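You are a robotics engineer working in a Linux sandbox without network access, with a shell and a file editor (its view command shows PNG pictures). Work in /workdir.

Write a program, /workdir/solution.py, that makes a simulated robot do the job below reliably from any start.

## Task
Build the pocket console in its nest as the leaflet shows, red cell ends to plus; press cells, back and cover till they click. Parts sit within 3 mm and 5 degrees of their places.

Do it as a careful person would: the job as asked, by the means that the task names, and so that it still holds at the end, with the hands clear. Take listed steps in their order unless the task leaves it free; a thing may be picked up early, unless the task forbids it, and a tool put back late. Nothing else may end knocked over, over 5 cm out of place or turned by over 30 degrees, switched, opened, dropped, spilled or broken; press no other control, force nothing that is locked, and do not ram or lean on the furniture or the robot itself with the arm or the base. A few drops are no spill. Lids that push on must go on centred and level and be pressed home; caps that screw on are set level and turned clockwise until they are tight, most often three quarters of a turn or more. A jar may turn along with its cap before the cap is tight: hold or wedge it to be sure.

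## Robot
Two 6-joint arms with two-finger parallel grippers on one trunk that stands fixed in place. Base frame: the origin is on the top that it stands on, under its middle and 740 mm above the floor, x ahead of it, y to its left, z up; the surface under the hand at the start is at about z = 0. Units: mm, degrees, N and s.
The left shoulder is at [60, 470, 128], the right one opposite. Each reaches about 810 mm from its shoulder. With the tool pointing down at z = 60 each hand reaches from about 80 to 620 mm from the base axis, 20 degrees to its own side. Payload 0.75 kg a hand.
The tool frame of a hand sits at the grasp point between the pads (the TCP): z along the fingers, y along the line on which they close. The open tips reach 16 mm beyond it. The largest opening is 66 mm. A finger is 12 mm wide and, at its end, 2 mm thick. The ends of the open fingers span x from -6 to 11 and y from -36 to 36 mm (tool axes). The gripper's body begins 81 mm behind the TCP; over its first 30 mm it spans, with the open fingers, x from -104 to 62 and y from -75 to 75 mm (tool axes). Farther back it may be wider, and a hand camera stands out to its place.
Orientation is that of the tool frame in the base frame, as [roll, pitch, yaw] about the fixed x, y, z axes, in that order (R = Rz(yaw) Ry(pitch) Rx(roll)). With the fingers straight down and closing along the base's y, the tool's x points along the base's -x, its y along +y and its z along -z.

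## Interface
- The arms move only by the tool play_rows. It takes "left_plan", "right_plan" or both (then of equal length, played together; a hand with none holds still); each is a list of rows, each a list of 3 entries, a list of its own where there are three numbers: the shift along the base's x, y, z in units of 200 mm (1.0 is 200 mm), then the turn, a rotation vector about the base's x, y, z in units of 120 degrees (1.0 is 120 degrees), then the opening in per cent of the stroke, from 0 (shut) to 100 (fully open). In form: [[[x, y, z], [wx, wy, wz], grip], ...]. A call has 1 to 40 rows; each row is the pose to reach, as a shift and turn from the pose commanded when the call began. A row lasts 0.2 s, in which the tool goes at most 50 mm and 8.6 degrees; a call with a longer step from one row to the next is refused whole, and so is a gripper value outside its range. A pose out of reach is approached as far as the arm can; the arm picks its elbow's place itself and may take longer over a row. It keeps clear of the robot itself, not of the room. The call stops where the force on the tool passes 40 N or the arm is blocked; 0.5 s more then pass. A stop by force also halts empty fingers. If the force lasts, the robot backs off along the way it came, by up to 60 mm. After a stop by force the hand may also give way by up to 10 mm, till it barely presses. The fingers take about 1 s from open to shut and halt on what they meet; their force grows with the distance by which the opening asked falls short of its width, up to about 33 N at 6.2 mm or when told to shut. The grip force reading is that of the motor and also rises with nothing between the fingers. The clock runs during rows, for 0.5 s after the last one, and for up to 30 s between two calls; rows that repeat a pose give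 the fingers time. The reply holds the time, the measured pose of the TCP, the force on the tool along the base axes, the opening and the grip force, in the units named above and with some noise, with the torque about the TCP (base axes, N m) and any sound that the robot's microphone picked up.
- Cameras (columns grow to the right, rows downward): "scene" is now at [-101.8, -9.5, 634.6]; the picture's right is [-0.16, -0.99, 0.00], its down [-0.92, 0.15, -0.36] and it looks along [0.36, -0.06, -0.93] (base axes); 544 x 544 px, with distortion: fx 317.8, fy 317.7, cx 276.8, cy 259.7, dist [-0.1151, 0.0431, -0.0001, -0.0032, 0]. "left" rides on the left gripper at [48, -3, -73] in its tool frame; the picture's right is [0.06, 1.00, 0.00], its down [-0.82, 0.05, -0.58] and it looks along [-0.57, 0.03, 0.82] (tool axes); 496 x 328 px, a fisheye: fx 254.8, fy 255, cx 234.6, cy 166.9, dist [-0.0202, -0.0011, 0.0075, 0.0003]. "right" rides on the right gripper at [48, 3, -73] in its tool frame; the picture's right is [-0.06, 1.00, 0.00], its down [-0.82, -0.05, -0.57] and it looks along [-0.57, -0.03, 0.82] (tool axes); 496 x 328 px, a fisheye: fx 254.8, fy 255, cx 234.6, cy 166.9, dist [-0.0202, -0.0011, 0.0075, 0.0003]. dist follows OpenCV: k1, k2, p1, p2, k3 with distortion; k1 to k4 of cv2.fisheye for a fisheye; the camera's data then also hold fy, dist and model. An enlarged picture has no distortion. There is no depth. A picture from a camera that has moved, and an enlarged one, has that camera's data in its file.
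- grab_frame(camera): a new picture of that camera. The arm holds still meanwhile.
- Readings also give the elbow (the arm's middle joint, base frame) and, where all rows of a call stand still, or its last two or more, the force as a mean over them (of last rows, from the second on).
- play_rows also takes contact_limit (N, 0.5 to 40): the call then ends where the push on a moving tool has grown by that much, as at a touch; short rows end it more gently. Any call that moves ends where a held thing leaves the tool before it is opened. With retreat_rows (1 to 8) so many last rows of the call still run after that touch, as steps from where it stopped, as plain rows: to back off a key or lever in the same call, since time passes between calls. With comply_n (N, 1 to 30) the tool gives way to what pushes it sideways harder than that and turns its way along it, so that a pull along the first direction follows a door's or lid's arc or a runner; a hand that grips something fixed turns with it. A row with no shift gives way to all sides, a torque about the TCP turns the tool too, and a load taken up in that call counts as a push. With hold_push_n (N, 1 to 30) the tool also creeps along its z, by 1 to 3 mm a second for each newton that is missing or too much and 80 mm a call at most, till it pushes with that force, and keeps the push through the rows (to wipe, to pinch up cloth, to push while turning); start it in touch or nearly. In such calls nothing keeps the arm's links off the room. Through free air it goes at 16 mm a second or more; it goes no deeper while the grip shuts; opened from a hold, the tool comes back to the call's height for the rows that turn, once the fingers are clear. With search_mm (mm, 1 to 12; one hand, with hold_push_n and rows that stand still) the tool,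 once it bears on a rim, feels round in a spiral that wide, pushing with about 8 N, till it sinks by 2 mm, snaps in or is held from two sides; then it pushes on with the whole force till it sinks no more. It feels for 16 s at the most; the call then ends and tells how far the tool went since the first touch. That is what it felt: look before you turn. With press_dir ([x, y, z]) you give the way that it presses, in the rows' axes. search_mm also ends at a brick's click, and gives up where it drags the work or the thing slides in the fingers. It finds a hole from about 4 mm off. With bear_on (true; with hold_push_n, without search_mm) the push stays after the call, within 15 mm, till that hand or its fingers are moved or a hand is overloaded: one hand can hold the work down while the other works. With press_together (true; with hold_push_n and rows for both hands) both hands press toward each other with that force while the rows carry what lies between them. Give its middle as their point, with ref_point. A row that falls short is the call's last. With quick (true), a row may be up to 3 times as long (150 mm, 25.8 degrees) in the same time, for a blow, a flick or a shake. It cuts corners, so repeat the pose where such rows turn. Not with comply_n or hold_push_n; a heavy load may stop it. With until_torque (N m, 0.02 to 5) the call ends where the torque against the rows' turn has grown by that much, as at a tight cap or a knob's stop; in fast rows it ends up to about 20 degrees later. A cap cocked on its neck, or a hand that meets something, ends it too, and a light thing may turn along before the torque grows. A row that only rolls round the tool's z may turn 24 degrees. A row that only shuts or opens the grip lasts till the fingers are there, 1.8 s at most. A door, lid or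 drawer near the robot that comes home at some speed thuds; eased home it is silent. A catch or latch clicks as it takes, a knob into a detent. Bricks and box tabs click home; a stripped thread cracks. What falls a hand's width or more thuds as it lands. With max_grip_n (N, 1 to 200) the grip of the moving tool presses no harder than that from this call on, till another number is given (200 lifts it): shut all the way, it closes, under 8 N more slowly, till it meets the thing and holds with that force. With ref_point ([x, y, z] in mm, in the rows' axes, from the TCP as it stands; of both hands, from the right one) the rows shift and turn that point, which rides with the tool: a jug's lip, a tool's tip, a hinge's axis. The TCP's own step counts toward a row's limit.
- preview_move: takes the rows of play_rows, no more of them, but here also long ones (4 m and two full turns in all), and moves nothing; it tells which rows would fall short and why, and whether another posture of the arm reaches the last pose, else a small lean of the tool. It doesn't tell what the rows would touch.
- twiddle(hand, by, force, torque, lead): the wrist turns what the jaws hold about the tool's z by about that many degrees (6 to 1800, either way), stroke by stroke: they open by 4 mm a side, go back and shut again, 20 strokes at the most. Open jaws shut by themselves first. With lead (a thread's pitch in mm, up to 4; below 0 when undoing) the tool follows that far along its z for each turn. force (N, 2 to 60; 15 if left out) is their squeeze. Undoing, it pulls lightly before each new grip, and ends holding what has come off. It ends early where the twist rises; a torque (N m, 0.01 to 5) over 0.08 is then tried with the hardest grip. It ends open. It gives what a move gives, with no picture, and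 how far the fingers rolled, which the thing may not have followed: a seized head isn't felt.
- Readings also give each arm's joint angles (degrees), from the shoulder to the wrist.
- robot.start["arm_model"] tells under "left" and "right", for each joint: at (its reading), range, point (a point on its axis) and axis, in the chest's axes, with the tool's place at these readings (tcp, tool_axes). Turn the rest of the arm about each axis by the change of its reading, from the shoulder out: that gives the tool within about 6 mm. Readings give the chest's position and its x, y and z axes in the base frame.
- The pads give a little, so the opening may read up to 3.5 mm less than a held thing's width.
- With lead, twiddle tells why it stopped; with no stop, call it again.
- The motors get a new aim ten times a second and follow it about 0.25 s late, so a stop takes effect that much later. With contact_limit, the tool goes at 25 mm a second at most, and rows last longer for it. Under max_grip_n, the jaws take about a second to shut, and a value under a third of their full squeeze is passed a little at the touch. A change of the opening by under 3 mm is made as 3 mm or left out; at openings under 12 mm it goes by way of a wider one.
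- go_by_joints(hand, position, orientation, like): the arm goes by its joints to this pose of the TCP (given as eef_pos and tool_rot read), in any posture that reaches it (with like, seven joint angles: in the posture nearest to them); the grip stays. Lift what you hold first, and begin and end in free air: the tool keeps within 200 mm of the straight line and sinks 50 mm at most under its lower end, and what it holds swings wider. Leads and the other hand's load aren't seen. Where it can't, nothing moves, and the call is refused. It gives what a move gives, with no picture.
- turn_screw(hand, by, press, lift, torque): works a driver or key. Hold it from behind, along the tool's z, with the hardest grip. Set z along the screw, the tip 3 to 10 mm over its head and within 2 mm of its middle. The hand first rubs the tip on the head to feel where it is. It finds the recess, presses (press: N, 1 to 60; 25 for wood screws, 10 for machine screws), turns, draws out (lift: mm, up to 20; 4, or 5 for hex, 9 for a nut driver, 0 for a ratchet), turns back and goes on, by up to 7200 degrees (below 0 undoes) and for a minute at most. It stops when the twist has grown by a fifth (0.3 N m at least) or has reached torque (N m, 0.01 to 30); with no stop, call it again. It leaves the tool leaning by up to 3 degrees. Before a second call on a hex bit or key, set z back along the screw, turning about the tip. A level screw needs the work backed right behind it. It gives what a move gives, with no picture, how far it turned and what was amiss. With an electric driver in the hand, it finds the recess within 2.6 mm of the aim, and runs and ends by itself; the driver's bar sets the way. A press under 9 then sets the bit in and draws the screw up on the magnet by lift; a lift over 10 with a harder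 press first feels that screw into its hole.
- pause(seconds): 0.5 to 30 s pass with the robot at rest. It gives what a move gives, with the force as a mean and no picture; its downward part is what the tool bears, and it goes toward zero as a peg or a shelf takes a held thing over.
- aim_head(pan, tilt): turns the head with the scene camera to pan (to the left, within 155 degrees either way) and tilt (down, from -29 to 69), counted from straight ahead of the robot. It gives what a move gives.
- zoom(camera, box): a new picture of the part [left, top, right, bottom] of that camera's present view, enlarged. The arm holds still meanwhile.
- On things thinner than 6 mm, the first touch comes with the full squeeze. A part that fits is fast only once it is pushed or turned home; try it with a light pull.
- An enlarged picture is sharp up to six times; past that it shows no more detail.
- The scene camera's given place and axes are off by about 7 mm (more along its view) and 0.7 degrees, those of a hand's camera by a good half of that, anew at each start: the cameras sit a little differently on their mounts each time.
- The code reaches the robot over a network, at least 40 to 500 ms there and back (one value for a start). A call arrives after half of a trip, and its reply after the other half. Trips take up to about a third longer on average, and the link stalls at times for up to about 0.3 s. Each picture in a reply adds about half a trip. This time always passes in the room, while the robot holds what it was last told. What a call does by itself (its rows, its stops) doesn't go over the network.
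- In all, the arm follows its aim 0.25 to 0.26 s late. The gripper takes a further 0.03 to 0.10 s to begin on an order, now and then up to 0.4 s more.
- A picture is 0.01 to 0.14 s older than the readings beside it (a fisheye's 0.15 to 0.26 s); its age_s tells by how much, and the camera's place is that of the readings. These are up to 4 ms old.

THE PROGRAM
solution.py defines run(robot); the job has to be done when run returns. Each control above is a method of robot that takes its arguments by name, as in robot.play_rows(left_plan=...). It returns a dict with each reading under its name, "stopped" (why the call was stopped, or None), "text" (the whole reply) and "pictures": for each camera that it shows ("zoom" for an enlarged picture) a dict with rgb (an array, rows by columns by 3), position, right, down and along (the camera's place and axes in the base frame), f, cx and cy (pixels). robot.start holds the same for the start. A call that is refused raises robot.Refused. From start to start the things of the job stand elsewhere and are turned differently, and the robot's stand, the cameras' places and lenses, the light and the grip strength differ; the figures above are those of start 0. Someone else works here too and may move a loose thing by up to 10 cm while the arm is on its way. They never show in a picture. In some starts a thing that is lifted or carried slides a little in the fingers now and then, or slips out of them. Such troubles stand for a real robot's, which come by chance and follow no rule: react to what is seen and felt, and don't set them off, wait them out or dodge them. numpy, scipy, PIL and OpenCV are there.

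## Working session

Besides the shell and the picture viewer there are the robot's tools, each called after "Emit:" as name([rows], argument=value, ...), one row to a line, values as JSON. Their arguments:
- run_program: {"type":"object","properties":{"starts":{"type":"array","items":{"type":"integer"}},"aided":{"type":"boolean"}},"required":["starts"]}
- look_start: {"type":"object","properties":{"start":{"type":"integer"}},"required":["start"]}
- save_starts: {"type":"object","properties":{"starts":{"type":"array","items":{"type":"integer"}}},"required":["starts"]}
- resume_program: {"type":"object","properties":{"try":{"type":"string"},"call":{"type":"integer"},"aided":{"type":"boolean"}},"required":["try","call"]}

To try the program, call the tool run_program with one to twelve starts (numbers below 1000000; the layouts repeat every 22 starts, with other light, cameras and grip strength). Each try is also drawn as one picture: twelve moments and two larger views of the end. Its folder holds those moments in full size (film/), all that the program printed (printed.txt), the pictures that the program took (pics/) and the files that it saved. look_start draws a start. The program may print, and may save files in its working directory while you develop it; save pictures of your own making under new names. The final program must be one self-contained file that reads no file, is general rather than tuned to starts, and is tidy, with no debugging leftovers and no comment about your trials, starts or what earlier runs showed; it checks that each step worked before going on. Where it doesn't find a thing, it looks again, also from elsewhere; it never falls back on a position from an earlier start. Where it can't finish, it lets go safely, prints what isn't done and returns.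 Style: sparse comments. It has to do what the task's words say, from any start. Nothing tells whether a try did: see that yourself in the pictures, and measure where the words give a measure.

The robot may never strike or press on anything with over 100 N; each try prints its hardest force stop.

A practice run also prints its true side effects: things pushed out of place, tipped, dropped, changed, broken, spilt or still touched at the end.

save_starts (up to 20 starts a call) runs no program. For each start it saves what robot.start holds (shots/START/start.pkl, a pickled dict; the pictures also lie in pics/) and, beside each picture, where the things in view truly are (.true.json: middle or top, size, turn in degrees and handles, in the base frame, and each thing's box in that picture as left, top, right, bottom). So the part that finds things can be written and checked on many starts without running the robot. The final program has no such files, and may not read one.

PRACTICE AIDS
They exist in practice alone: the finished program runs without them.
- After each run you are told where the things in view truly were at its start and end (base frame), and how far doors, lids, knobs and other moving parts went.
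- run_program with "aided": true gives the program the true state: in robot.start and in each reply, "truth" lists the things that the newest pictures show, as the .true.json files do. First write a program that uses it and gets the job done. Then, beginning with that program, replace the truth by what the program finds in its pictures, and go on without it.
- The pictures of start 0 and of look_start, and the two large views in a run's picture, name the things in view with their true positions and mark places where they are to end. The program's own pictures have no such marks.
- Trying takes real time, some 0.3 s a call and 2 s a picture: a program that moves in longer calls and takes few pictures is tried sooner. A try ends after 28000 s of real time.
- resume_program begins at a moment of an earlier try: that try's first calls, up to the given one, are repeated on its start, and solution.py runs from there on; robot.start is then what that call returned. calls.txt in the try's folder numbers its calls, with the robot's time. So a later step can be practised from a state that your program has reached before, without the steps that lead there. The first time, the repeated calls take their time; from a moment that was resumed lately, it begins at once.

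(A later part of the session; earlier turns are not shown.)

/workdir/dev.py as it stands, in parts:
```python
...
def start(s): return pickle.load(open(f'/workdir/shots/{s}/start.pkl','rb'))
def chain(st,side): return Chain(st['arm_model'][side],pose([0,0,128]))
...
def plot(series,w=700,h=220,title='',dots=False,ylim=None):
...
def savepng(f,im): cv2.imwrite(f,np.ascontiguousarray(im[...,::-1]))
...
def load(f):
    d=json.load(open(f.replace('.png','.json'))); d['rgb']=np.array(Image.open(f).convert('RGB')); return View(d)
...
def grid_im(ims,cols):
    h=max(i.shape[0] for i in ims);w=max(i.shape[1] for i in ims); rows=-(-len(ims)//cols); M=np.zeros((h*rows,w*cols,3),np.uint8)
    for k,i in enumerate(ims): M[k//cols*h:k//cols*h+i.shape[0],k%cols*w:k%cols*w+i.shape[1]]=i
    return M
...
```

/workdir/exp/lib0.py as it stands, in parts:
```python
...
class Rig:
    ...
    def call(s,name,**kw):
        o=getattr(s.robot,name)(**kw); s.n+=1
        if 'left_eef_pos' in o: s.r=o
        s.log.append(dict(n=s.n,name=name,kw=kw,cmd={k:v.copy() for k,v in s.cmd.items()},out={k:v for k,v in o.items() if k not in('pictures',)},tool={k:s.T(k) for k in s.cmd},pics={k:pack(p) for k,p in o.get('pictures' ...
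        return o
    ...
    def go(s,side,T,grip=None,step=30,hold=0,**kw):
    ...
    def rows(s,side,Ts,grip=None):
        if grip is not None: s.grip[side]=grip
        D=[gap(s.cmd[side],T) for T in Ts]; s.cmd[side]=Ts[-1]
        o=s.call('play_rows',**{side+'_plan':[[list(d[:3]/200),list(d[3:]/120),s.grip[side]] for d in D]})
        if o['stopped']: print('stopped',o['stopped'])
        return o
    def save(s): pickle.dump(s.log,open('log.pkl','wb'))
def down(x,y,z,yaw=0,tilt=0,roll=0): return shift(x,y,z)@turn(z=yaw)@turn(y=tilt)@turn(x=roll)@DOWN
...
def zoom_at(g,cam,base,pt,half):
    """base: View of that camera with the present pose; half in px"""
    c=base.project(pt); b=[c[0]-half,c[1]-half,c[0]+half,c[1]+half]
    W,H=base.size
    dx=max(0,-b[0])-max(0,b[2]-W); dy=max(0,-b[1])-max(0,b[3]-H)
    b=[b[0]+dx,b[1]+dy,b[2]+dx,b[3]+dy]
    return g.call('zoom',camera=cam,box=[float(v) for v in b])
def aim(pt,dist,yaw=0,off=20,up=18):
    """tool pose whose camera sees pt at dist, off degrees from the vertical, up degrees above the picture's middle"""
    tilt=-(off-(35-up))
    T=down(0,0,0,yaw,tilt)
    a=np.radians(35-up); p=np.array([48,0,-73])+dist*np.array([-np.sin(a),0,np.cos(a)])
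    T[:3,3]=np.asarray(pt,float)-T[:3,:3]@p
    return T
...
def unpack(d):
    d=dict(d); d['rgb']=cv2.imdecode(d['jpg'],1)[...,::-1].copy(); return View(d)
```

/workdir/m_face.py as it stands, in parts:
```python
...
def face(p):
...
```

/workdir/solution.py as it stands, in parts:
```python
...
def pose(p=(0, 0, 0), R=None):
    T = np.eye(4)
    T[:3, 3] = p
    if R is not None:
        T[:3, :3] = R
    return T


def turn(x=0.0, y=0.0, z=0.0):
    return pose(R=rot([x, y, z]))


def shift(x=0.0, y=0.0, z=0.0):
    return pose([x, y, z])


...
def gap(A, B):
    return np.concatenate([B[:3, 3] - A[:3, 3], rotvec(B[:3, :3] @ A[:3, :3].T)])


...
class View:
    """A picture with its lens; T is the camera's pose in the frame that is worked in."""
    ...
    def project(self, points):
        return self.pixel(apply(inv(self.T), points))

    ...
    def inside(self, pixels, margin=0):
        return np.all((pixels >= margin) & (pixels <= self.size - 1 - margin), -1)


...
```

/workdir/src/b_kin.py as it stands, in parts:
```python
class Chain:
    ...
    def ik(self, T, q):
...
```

View /workdir/v/a.png

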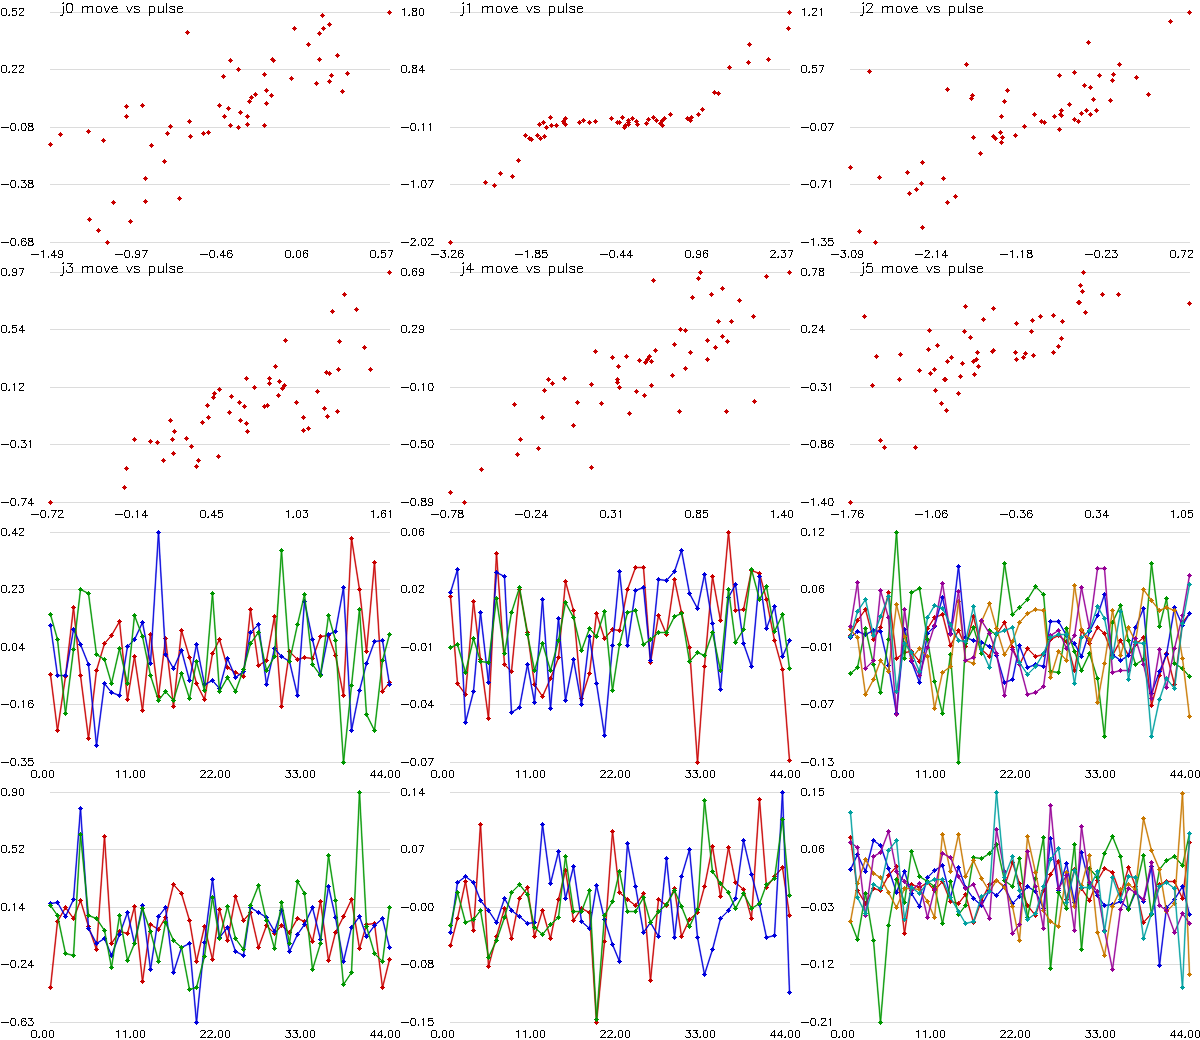

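```bash
cd /workdir; cat > an3.py <<'EOF'
from dev import *
ims=[]
for st,side in ((0,'right'),(6,'right'),(11,'left')):
    L=pickle.load(open(f'runs/008_start{st}/log.pkl','rb')); ch=chain(start(st),side)
    q=lambda l: ch.ik(l['tool'][side],np.array(l['out'][side+'_joint angles'])[ch.live])
    calls=[l for l in L if 'Q' in l]
    qs=np.array([q(l) for l in calls]); E=np.array([l['Q'][side][-1] for l in calls]); U=np.array([l['Q'][side][0] for l in calls]); n=np.array([len(l['Q'][side]) for l in calls])
    idx=np.arange(3,100,3); 
    for j in range(6): ims.append(plot([((E[k]-qs[k-1])[:,j],(qs[k]-E[k])[:,j]) for k in (idx[idx<50],idx[idx>=50])],w=280,h=240,dots=True,title=f'j{j} q-cmd vs step'))
L=pickle.load(open(f'runs/005_start0/log.pkl','rb')); side='right'; ch=chain(start(0),side)
calls=[l for l in L[1:] if l['name']=='play_rows']
qs=np.array([q(l) for l in calls])
for j in range(6):
    per=np.arange(.03,.2,.0002); a=np.array([abs(np.exp(2j*np.pi*qs[:,j]/p).mean()) for p in per]); print(j,per[a.argmax()].round(4),a.max().round(2))
savepng('v/a.png',grid_im(ims,6))
EOF
rm v/a.png; python3 an3.py
```

```text
0 0.1732 0.3
1 0.1242 0.26
2 0.0442 0.2
3 0.0342 0.35
4 0.0714 0.25
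5 0.1126 0.23
```

View /workdir/v/a.png

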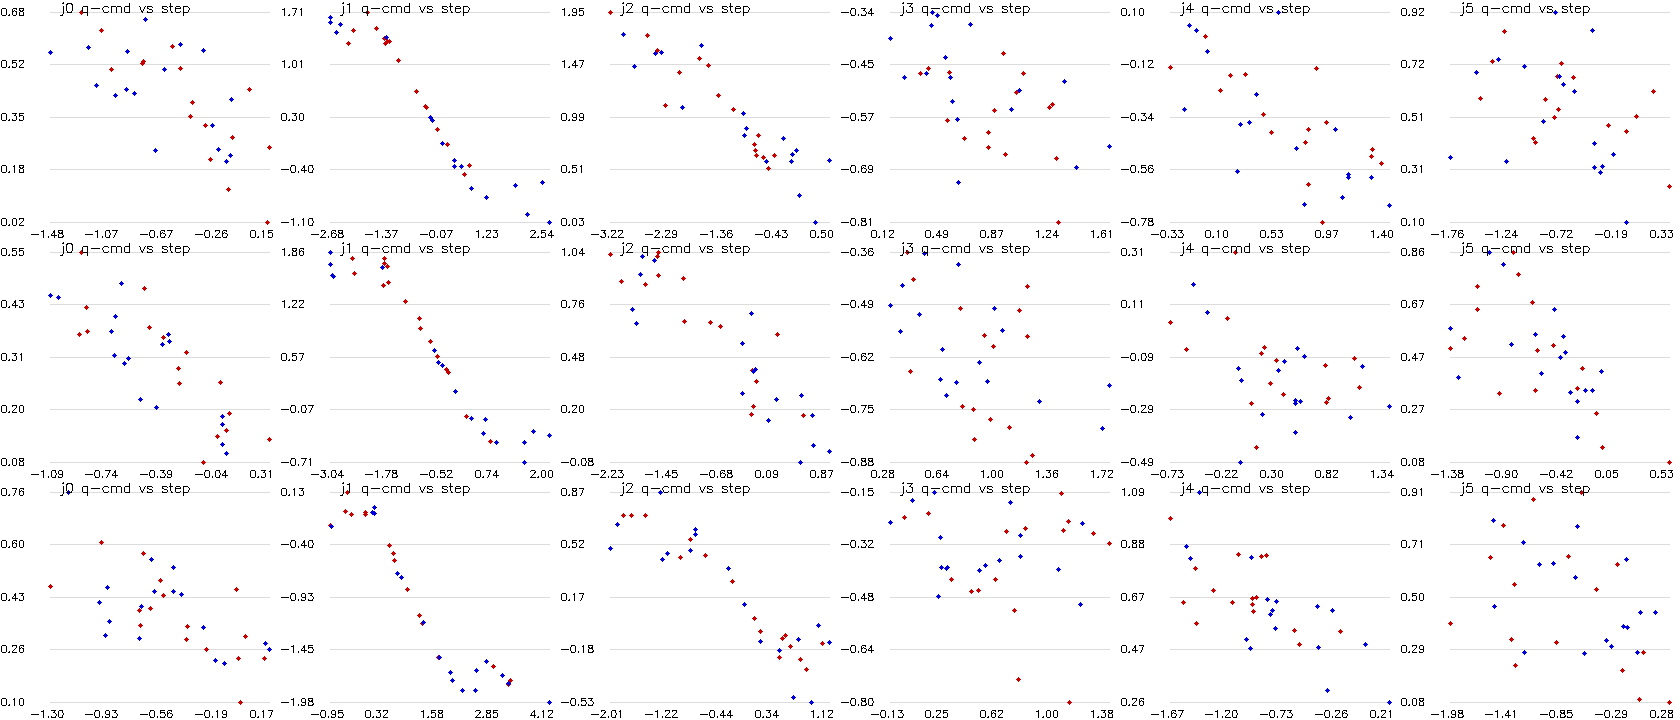

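```bash
cd /workdir; cat > exp/e4.py <<'EOF'
def run(robot):
    g=Rig(robot)
    g.go('left',down(180,200,200))
    g.go('right',down(190,-30,150))
    T0=down(190,-30,105); s='right'
    g.go(s,T0)
    def tag(t): g.log[-1]['tag']=t
    for i in range(14): g.rows(s,[T0]); tag('zero1')
    for i in range(8): g.rows(s,[T0]*5); tag('zero5')
    for i in range(25): g.rows(s,[shift(x=.2*(i+1))@T0]); tag('x.2')
    T1=g.cmd[s]
    for i in range(8): g.rows(s,[shift(x=-3)@T1,T1]); tag('back')
    for i in range(8): g.rows(s,[shift(x=-3)@T1,T1,T1,T1,T1]); tag('back4')
    for i in range(8): g.rows(s,[shift(x=-3)@T1,shift(x=-2)@T1,shift(x=-1)@T1,shift(x=-.5)@T1,shift(x=-.2)@T1,T1]); tag('ramp')
    for i in range(8): g.rows(s,[T1@turn(z=10*(i%2))]*3); tag('roll')
    for i in range(6):
        o=g.call('go_by_joints',hand=s,position=[195+3*(i%2),-30,105],orientation=[180,0,180]); g.cmd[s]=down(195+3*(i%2),-30,105); tag('joints')
    print(o['text'][-300:])
    g.save()
EOF
cat src/[a-d]_*.py exp/lib0.py exp/e4.py > solution.py; cat > an3.py <<'EOF'
from dev import *
L=pickle.load(open(sorted(glob.glob('runs/*/log.pkl'))[-1],'rb')); side='right'; ch=chain(start(0),side)
q=lambda l: ch.ik(l['tool'][side],np.array(l['out'][side+'_joint angles'])[ch.live])
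calls=[l for l in L if 'tag' in l]
qs=np.array([q(l) for l in calls]); C=np.array([ch.ik(l['cmd'][side],qs[0]) for l in calls])
print([(i,l['tag']) for i,l in enumerate(calls) if i==0 or l['tag']!=calls[i-1]['tag']])
E=np.array([gap(l['cmd'][side],l['tool'][side]) for l in calls])
savepng('v/a.png',grid_im([plot([(qs-C)[:,j]],w=600,h=200,title=f'j{j}') for j in range(6)]+[plot([E[:,j]],w=600,h=200,title='xyz'[j]) for j in range(3)],3))
EOF
```

```text
(no output)
```

Emit:
run_program(starts=[0])

```text
start 0: the program ran to its end; ended at 123 s after 88 calls; force stops 0; side effects: none; picture: runs/009_start0/film.png
truly, at the start (base frame, mm): screen module middle [192.0, -219.0, 14.0], turned -90.0 degrees; small speaker middle [95.0, -337.0, 8.0], turned 138.0 degrees; cross keycap middle [139.0, -371.0, 8.0], turned -45.0 degrees; round orange keycap middle [59.0, -238.0, 10.0], turned 62.0 degrees; round teal keycap middle [86.0, -182.0, 10.0], turned -112.0 degrees; shoulder keycap middle [90.0, -231.0, 15.0], turned -90.0 degrees; shoulder keycap middle [90.0, -295.0, 15.0], turned -90.0 degrees; round contact pad middle [194.0, -325.0, 13.0], turned -90.0 degrees; oval contact pad middle [138.0, -323.0, 13.0], turned -90.0 degrees; console main board middle [145.0, 195.0, 20.0], turned -94.0 degrees; small cell middle [84.0, 153.0, 14.0], turned -94.0 degrees; small cell middle [52.0, 155.0, 14.0], turned -94.0 degrees; console back middle [219.0, 190.0, 12.0], turned -94.0 degrees; battery cover middle [75.0, 246.0, 15.0], turned -94.0 degrees; pocket console leaflet middle [428.0, 59.0, 133.0], turned -94.0 degrees; console face middle [170.0, -30.0, 29.0], turned -90.0 degrees
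truly, at the end (base frame, mm): screen module middle [192.0, -219.0, 14.0], turned -90.0 degrees; small speaker middle [95.0, -337.0, 8.0], turned 138.0 degrees; cross keycap middle [139.0, -371.0, 8.0], turned -45.0 degrees; round orange keycap middle [59.0, -238.0, 10.0], turned 62.0 degrees; round teal keycap middle [86.0, -182.0, 10.0], turned -112.0 degrees; shoulder keycap middle [90.0, -231.0, 15.0], turned -90.0 degrees; shoulder keycap middle [90.0, -295.0, 15.0], turned -90.0 degrees; round contact pad middle [194.0, -325.0, 13.0], turned -90.0 degrees; oval contact pad middle [138.0, -323.0, 13.0], turned -90.0 degrees; console main board middle [145.0, 195.0, 20.0], turned -94.0 degrees; small cell middle [84.0, 153.0, 14.0], turned -94.0 degrees; small cell middle [52.0, 155.0, 14.0], turned -94.0 degrees; console back middle [219.0, 190.0, 12.0], turned -94.0 degrees; battery cover middle [75.0, 246.0, 15.0], turned -94.0 degrees; console face middle [170.0, -30.0, 29.0], turned -90.0 degrees; assembly nest middle [170.0, -30.0, 13.0], turned -90.0 degrees
t_torque: [0.2, -0.13, -0.02]
right_grip_width: 66.1
right_finger_force: 0.1
right_joint angles: [72.7, 23.0, 0.0, 82.9, 0.1, 74.9, 72.7]
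right_elbow: [111.0, -306.1, 380.9]
chest position: [0.1, 0.0, 127.9]
chest axes: [[1.0, 0.0, 0.0], [0.0, 1.0, 0.0], [0.0, 0.0, 1.0]]
head pan, tilt: [-9.3, 68.8]
```

```bash
cd /workdir; rm v/a.png; python3 an3.py
```

```text
[(0, 'zero1'), (14, 'zero5'), (22, 'x.2'), (47, 'back'), (55, 'back4'), (63, 'ramp'), (71, 'roll'), (79, 'joints')]
```

View /workdir/v/a.png

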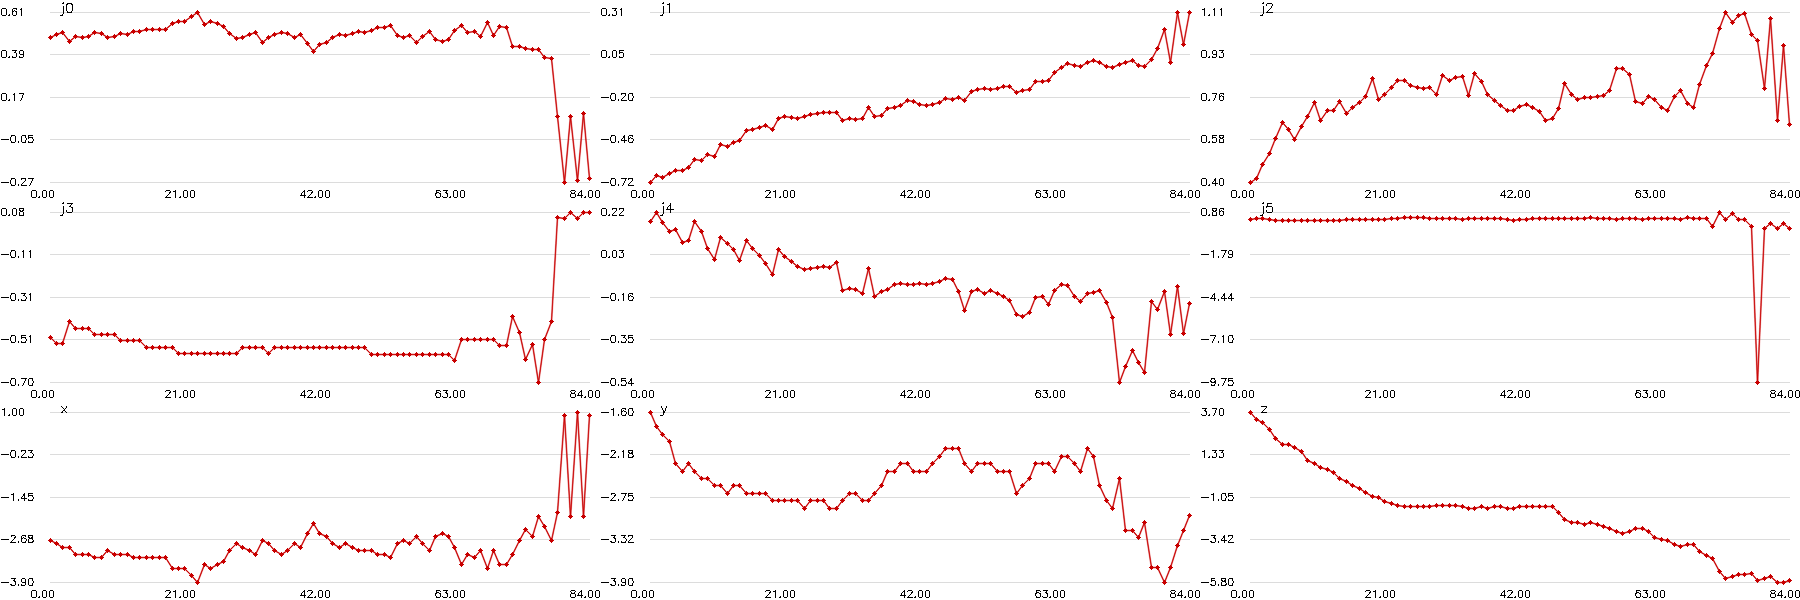

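```bash
cd /workdir
cat >> exp/lib0.py <<'EOF'
def jump(g,side,T):
    q=g.ch[side].ik(T,g.q(side)); like=list(q[:2])+[0]+list(q[2:])
    try:
        g.call('go_by_joints',hand=side,position=[float(x) for x in T[:3,3]],orientation=[float(x) for x in Rotation.from_matrix(T[:3,:3]).as_euler('xyz',degrees=True)],like=[float(x) for x in like]); g.cmd[side]=T; return True
    except g.robot.Refused as e: print('refused',T[:3,3],q,str(e)[:150]); return False
EOF
cat > exp/e5.py <<'EOF'
def run(robot):
    g=Rig(robot)
    TR={}
    for t in robot.start['truth']: TR.setdefault(t['name'],[]).append(np.array(t['centre']))
    g.go('left',down(250,350,250)); g.go('right',down(200,-250,200))
    def shots(side,T,pts,half,tag):
        T=T.copy(); T[2,3]=max(T[2,3],62)
        q=g.ch[side].ik(T,g.q(side))
        if np.any(q<g.ch[side].range[:,0]+3) or np.any(q>g.ch[side].range[:,1]-3): print('limit',tag,q); return
        g.go(side,T,hold=4)
        if np.abs(gap(T,g.T(side))[3:]).max()>5: print('short',tag); jump(g,side,down(*T[:2,3],170)); return
        b=View(g.call('grab_frame',camera=side)['pictures'][side]); g.log[-1]['tag']=(side,tag,'wide')
        for k,p in pts:
            if b.inside(b.project(p),10): zoom_at(g,side,b,p,half); g.log[-1]['tag']=(side,tag,k)
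    names=['screen module','round contact pad','oval contact pad','shoulder keycap','round orange keycap','round teal keycap','small speaker','cross keycap']
    P=[(n,TR[n][0]) for n in names]
    for yaw,off,c in [(0,12,[160,-270,10]),(0,12,[110,-230,10]),(0,50,[170,-260,10]),(-50,50,[150,-250,10]),(-100,50,[120,-230,10]),(-50,20,[110,-230,10]),(60,45,[150,-250,10]),(120,45,[150,-230,10]),(170,45,[130,-240,10])]:
        shots('right',aim(c,190,yaw,off,up=8),P,45,'keys')
    g.go('right',down(180,-200,150,60))
    F=np.array([170,-30,25.]); FP=[(f'f{i}',F+d) for i,d in enumerate([[-19,-32,8],[19,30,8],[24,52,0],[-16,47,0],[16,-66,5]])]
    for yaw,off in [(0,15),(-75,50),(100,55),(180,50)]:
        if yaw==100: g.go('right',down(170,-80,150,10))
        shots('right',aim(F,150,yaw,off,up=12),FP,41,'face')
    g.go('right',down(200,-200,200,90)); g.go('right',down(250,-380,200))
    B=TR['console main board'][0]; 
    P=[('boardL',B+[0,40,0]),('boardM',B),('boardR',B-[0,40,0]),('back',TR['console back'][0]),('backL',TR['console back'][0]+[0,50,0]),('backR',TR['console back'][0]-[0,50,0]),('cover',TR['battery cover'][0]),('cell',TR['small cell'][0])]
    for yaw,off,c in [(0,10,B+[30,0,0]),(0,10,B-[40,0,0]),(0,55,B+[10,0,0]),(80,55,B),(150,55,B),(190,60,B+[20,0,0]),(80,15,B),(-70,55,B),(-130,60,B)]:
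        shots('left',aim(c,185,yaw,off,up=8),P,50,'board')
    g.go('left',down(200,200,180,-50))
    for yaw,off in [(0,15),(-70,30),(60,30)]: shots('left',aim(F,180,yaw,off),[('f',F)],100,'face')
    g.go('left',down(250,350,250))
    g.save()
EOF
cat src/[a-d]_*.py exp/lib0.py exp/e5.py > solution.py; cat >> dev.py <<'EOF'
def pics(run,pred=lambda t:True):
    L=pickle.load(open(f'/workdir/runs/{run}/log.pkl','rb')); out=[]
    for l in L:
        if l.get('pics') and 'tag' in l and pred(l['tag']):
            v=unpack(list(l['pics'].values())[0]); v.tag=l['tag']; v.n=l['n']; v.log=l; out.append(v)
    return out
EOF
```

```text
(no output)
```

Emit:
run_program(starts=[7,17], aided=true)

```text
start 7: the program ran to its end; ended at 121 s after 189 calls; force stops 0; side effects: none; picture: runs/010_start7/film.png
truly, at the start (base frame, mm): screen module middle [192.0, -219.0, 14.0], turned -90.0 degrees; small speaker middle [111.0, -178.0, 12.0], turned 36.0 degrees; cross keycap middle [57.0, -213.0, 14.0], turned 53.0 degrees; round orange keycap middle [239.0, -187.0, 6.0], turned -69.0 degrees; round teal keycap middle [65.0, -290.0, 10.0], turned -79.0 degrees; shoulder keycap middle [90.0, -231.0, 15.0], turned -90.0 degrees; shoulder keycap middle [90.0, -295.0, 15.0], turned -90.0 degrees; round contact pad middle [194.0, -325.0, 13.0], turned -90.0 degrees; oval contact pad middle [138.0, -323.0, 13.0], turned -90.0 degrees; console main board middle [151.0, 212.0, 20.0], turned -107.0 degrees; small cell middle [82.0, 185.0, 14.0], turned -107.0 degrees; small cell middle [52.0, 195.0, 14.0], turned -107.0 degrees; console back middle [227.0, 172.0, 12.0], turned 78.0 degrees; battery cover middle [94.0, 278.0, 15.0], turned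 -107.0 degrees; pocket console leaflet middle [426.0, -77.0, 133.0], turned -92.0 degrees; console face middle [170.0, -30.0, 29.0], turned -90.0 degrees
truly, at the end (base frame, mm): screen module middle [192.0, -219.0, 14.0], turned -90.0 degrees; small speaker middle [111.0, -178.0, 12.0], turned 36.0 degrees; cross keycap middle [57.0, -213.0, 14.0], turned 53.0 degrees; round orange keycap middle [239.0, -187.0, 6.0], turned -69.0 degrees; round teal keycap middle [65.0, -290.0, 10.0], turned -79.0 degrees; shoulder keycap middle [90.0, -231.0, 15.0], turned -90.0 degrees; shoulder keycap middle [90.0, -295.0, 15.0], turned -90.0 degrees; round contact pad middle [194.0, -325.0, 13.0], turned -90.0 degrees; oval contact pad middle [138.0, -323.0, 13.0], turned -90.0 degrees; console main board middle [151.0, 212.0, 20.0], turned -107.0 degrees; small cell middle [82.0, 185.0, 14.0], turned -107.0 degrees; small cell middle [52.0, 195.0, 14.0], turned -107.0 degrees; console back middle [227.0, 172.0, 12.0], turned 78.0 degrees; battery cover middle [94.0, 278.0, 15.0], turned -107.0 degrees; orange t-shirt middle [299.0, -530.0, 30.0], its own corners (two of the hem, then the upper outer ends) [[221.0, -509.0, 2.0], [288.0, -559.0, 5.0], [286.0, -615.0, 1.0], [243.0, -441.0, 1.0]], the middle of its top edge [396.0, -555.0, 9.0], 18% lying open; key tray middle [140.0, -265.0, 15.0], turned -90.0 degrees
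limit keys [ 77.5   14.12 103.    -0.96  85.81 177.72]
limit board [ 55.28  17.79  98.95  11.55  88.93 202.37]
limit board [ 37.15  12.15 110.96  23.78  81.48 218.34]

start 17: the program ran to its end; ended at 149 s after 190 calls; force stops 0; side effects: none; picture: runs/010_start17/film.png
truly, at the start (base frame, mm): screen module middle [192.0, -219.0, 14.0], turned -90.0 degrees; small speaker middle [65.0, -349.0, 11.0], turned -17.0 degrees; cross keycap middle [69.0, -187.0, 10.0], turned 8.0 degrees; round orange keycap middle [188.0, -159.0, 6.0], turned -12.0 degrees; round teal keycap middle [112.0, -186.0, 10.0], turned -180.0 degrees; shoulder keycap middle [90.0, -231.0, 15.0], turned -90.0 degrees; shoulder keycap middle [90.0, -295.0, 15.0], turned -90.0 degrees; round contact pad middle [194.0, -325.0, 13.0], turned -90.0 degrees; oval contact pad middle [138.0, -323.0, 13.0], turned -90.0 degrees; console main board middle [134.0, 199.0, 20.0], turned -100.0 degrees; small cell middle [69.0, 163.0, 14.0], turned -100.0 degrees; small cell middle [38.0, 168.0, 14.0], turned -100.0 degrees; console back middle [207.0, 186.0, 12.0], turned -100.0 degrees; battery cover middle [69.0, 256.0, 15.0], turned -100.0 degrees; pocket console leaflet middle [429.0, -36.0, 133.0], turned -93.0 degrees; console face middle [170.0, -30.0, 29.0], turned -90.0 degrees
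truly, at the end (base frame, mm): screen module middle [192.0, -219.0, 14.0], turned -90.0 degrees; small speaker middle [65.0, -349.0, 11.0], turned -17.0 degrees; cross keycap middle [69.0, -187.0, 10.0], turned 8.0 degrees; round orange keycap middle [188.0, -159.0, 6.0], turned -12.0 degrees; round teal keycap middle [112.0, -186.0, 10.0], turned -180.0 degrees; shoulder keycap middle [90.0, -231.0, 15.0], turned -90.0 degrees; shoulder keycap middle [90.0, -295.0, 15.0], turned -90.0 degrees; round contact pad middle [194.0, -325.0, 13.0], turned -90.0 degrees; oval contact pad middle [138.0, -323.0, 13.0], turned -90.0 degrees; console main board middle [134.0, 199.0, 20.0], turned -100.0 degrees; small cell middle [69.0, 163.0, 14.0], turned -100.0 degrees; small cell middle [38.0, 168.0, 14.0], turned -100.0 degrees; console back middle [207.0, 186.0, 12.0], turned -100.0 degrees; battery cover middle [69.0, 256.0, 15.0], turned -100.0 degrees; orange t-shirt middle [298.0, -530.0, 30.0], its own corners (two of the hem, then the upper outer ends) [[221.0, -510.0, 2.0], [288.0, -559.0, 5.0], [286.0, -616.0, 1.0], [243.0, -441.0, 1.0]], the middle of its top edge [396.0, -555.0, 9.0], 18% lying open; key tray middle [140.0, -265.0, 15.0], turned -90.0 degrees
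limit keys [ 77.5   14.14 102.99  -0.98  85.8  177.72]
limit board [ 58.24  18.03  98.57  12.82  88.5  204.99]
limit board [ 40.39  11.33 112.17  25.19  79.99 220.67]
```

```bash
cd /workdir && ls -la . src exp runs | head -120
```

```text
.:
total 108
drwxr-xr-x  9 agent agent  4096 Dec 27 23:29 .
drwxr-xr-x 22 root  root   4096 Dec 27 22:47 ..
-rw-r--r--  1 agent agent   818 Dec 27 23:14 an1.py
-rw-r--r--  1 agent agent  2594 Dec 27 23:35 an2.py
-rw-r--r--  1 agent agent   648 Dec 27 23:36 an3.py
-rw-r--r--  1 agent agent  2506 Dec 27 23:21 ba.py
-rw-r--r--  1 agent agent  3898 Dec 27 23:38 dev.py
drwxr-xr-x  2 agent agent  4096 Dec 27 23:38 exp
-rw-r--r--  1 agent agent  5937 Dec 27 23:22 face.pkl
-rw-r--r--  1 agent agent  2937 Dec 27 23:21 m_face.py
-rw-r--r--  1 agent agent   783 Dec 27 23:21 m_face2.py
-rw-r--r--  1 agent agent   698 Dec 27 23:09 mont.py
drwxr-xr-x  2 agent agent  4096 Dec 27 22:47 pics
drwxr-xr-x 23 agent agent  4096 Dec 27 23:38 runs
drwxr-xr-x 22 agent agent  4096 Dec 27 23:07 shots
-rw-r--r--  1 agent agent 25479 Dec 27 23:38 solution.py
drwxr-xr-x  2 agent agent  4096 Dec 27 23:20 src
drwxr-xr-x  3 agent agent  4096 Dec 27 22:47 start0
drwxr-xr-x  2 agent agent  4096 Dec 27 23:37 v

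exp:
total 32
drwxr-xr-x 2 agent agent 4096 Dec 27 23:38 .
drwxr-xr-x 9 agent agent 4096 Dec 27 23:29 ..
-rw-r--r-- 1 agent agent  659 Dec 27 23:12 e1.py
-rw-r--r-- 1 agent agent  810 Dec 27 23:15 e2.py
-rw-r--r-- 1 agent agent  832 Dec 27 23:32 e3.py
-rw-r--r-- 1 agent agent  932 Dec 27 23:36 e4.py
-rw-r--r-- 1 agent agent 2361 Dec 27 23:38 e5.py
-rw-r--r-- 1 agent agent 3500 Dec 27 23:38 lib0.py

runs:
total 92
drwxr-xr-x 23 agent agent 4096 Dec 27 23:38 .
drwxr-xr-x  9 agent agent 4096 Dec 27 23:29 ..
drwxr-xr-x  3 agent agent 4096 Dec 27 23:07 002_start1
drwxr-xr-x  4 agent agent 4096 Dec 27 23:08 003_start0
drwxr-xr-x  4 agent agent 4096 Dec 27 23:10 004_start1
drwxr-xr-x  4 agent agent 4096 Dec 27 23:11 004_start10
drwxr-xr-x  4 agent agent 4096 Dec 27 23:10 004_start2
drwxr-xr-x  4 agent agent 4096 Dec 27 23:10 004_start3
drwxr-xr-x  4 agent agent 4096 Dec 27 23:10 004_start4
drwxr-xr-x  4 agent agent 4096 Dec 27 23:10 004_start5
drwxr-xr-x  4 agent agent 4096 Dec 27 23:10 004_start6
drwxr-xr-x  4 agent agent 4096 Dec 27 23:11 004_start7
drwxr-xr-x  4 agent agent 4096 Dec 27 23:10 004_start8
drwxr-xr-x  4 agent agent 4096 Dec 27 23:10 004_start9
drwxr-xr-x  4 agent agent 4096 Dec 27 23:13 005_start0
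drwxr-xr-x  4 agent agent 4096 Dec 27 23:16 006_start0
drwxr-xr-x  4 agent agent 4096 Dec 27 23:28 007_start0
drwxr-xr-x  4 agent agent 4096 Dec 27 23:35 008_start0
drwxr-xr-x  4 agent agent 4096 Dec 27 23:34 008_start11
drwxr-xr-x  4 agent agent 4096 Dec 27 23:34 008_start6
drwxr-xr-x  4 agent agent 4096 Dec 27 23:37 009_start0
drwxr-xr-x  4 agent agent 4096 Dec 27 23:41 010_start17
drwxr-xr-x  4 agent agent 4096 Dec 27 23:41 010_start7

src:
total 36
drwxr-xr-x 2 agent agent  4096 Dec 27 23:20 .
drwxr-xr-x 9 agent agent  4096 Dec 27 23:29 ..
-rw-r--r-- 1 agent agent  1636 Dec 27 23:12 a_geom.py
-rw-r--r-- 1 agent agent  1496 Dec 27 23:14 b_kin.py
-rw-r--r-- 1 agent agent  2078 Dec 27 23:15 c_cam.py
-rw-r--r-- 1 agent agent 14408 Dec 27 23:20 d_shape.py
```

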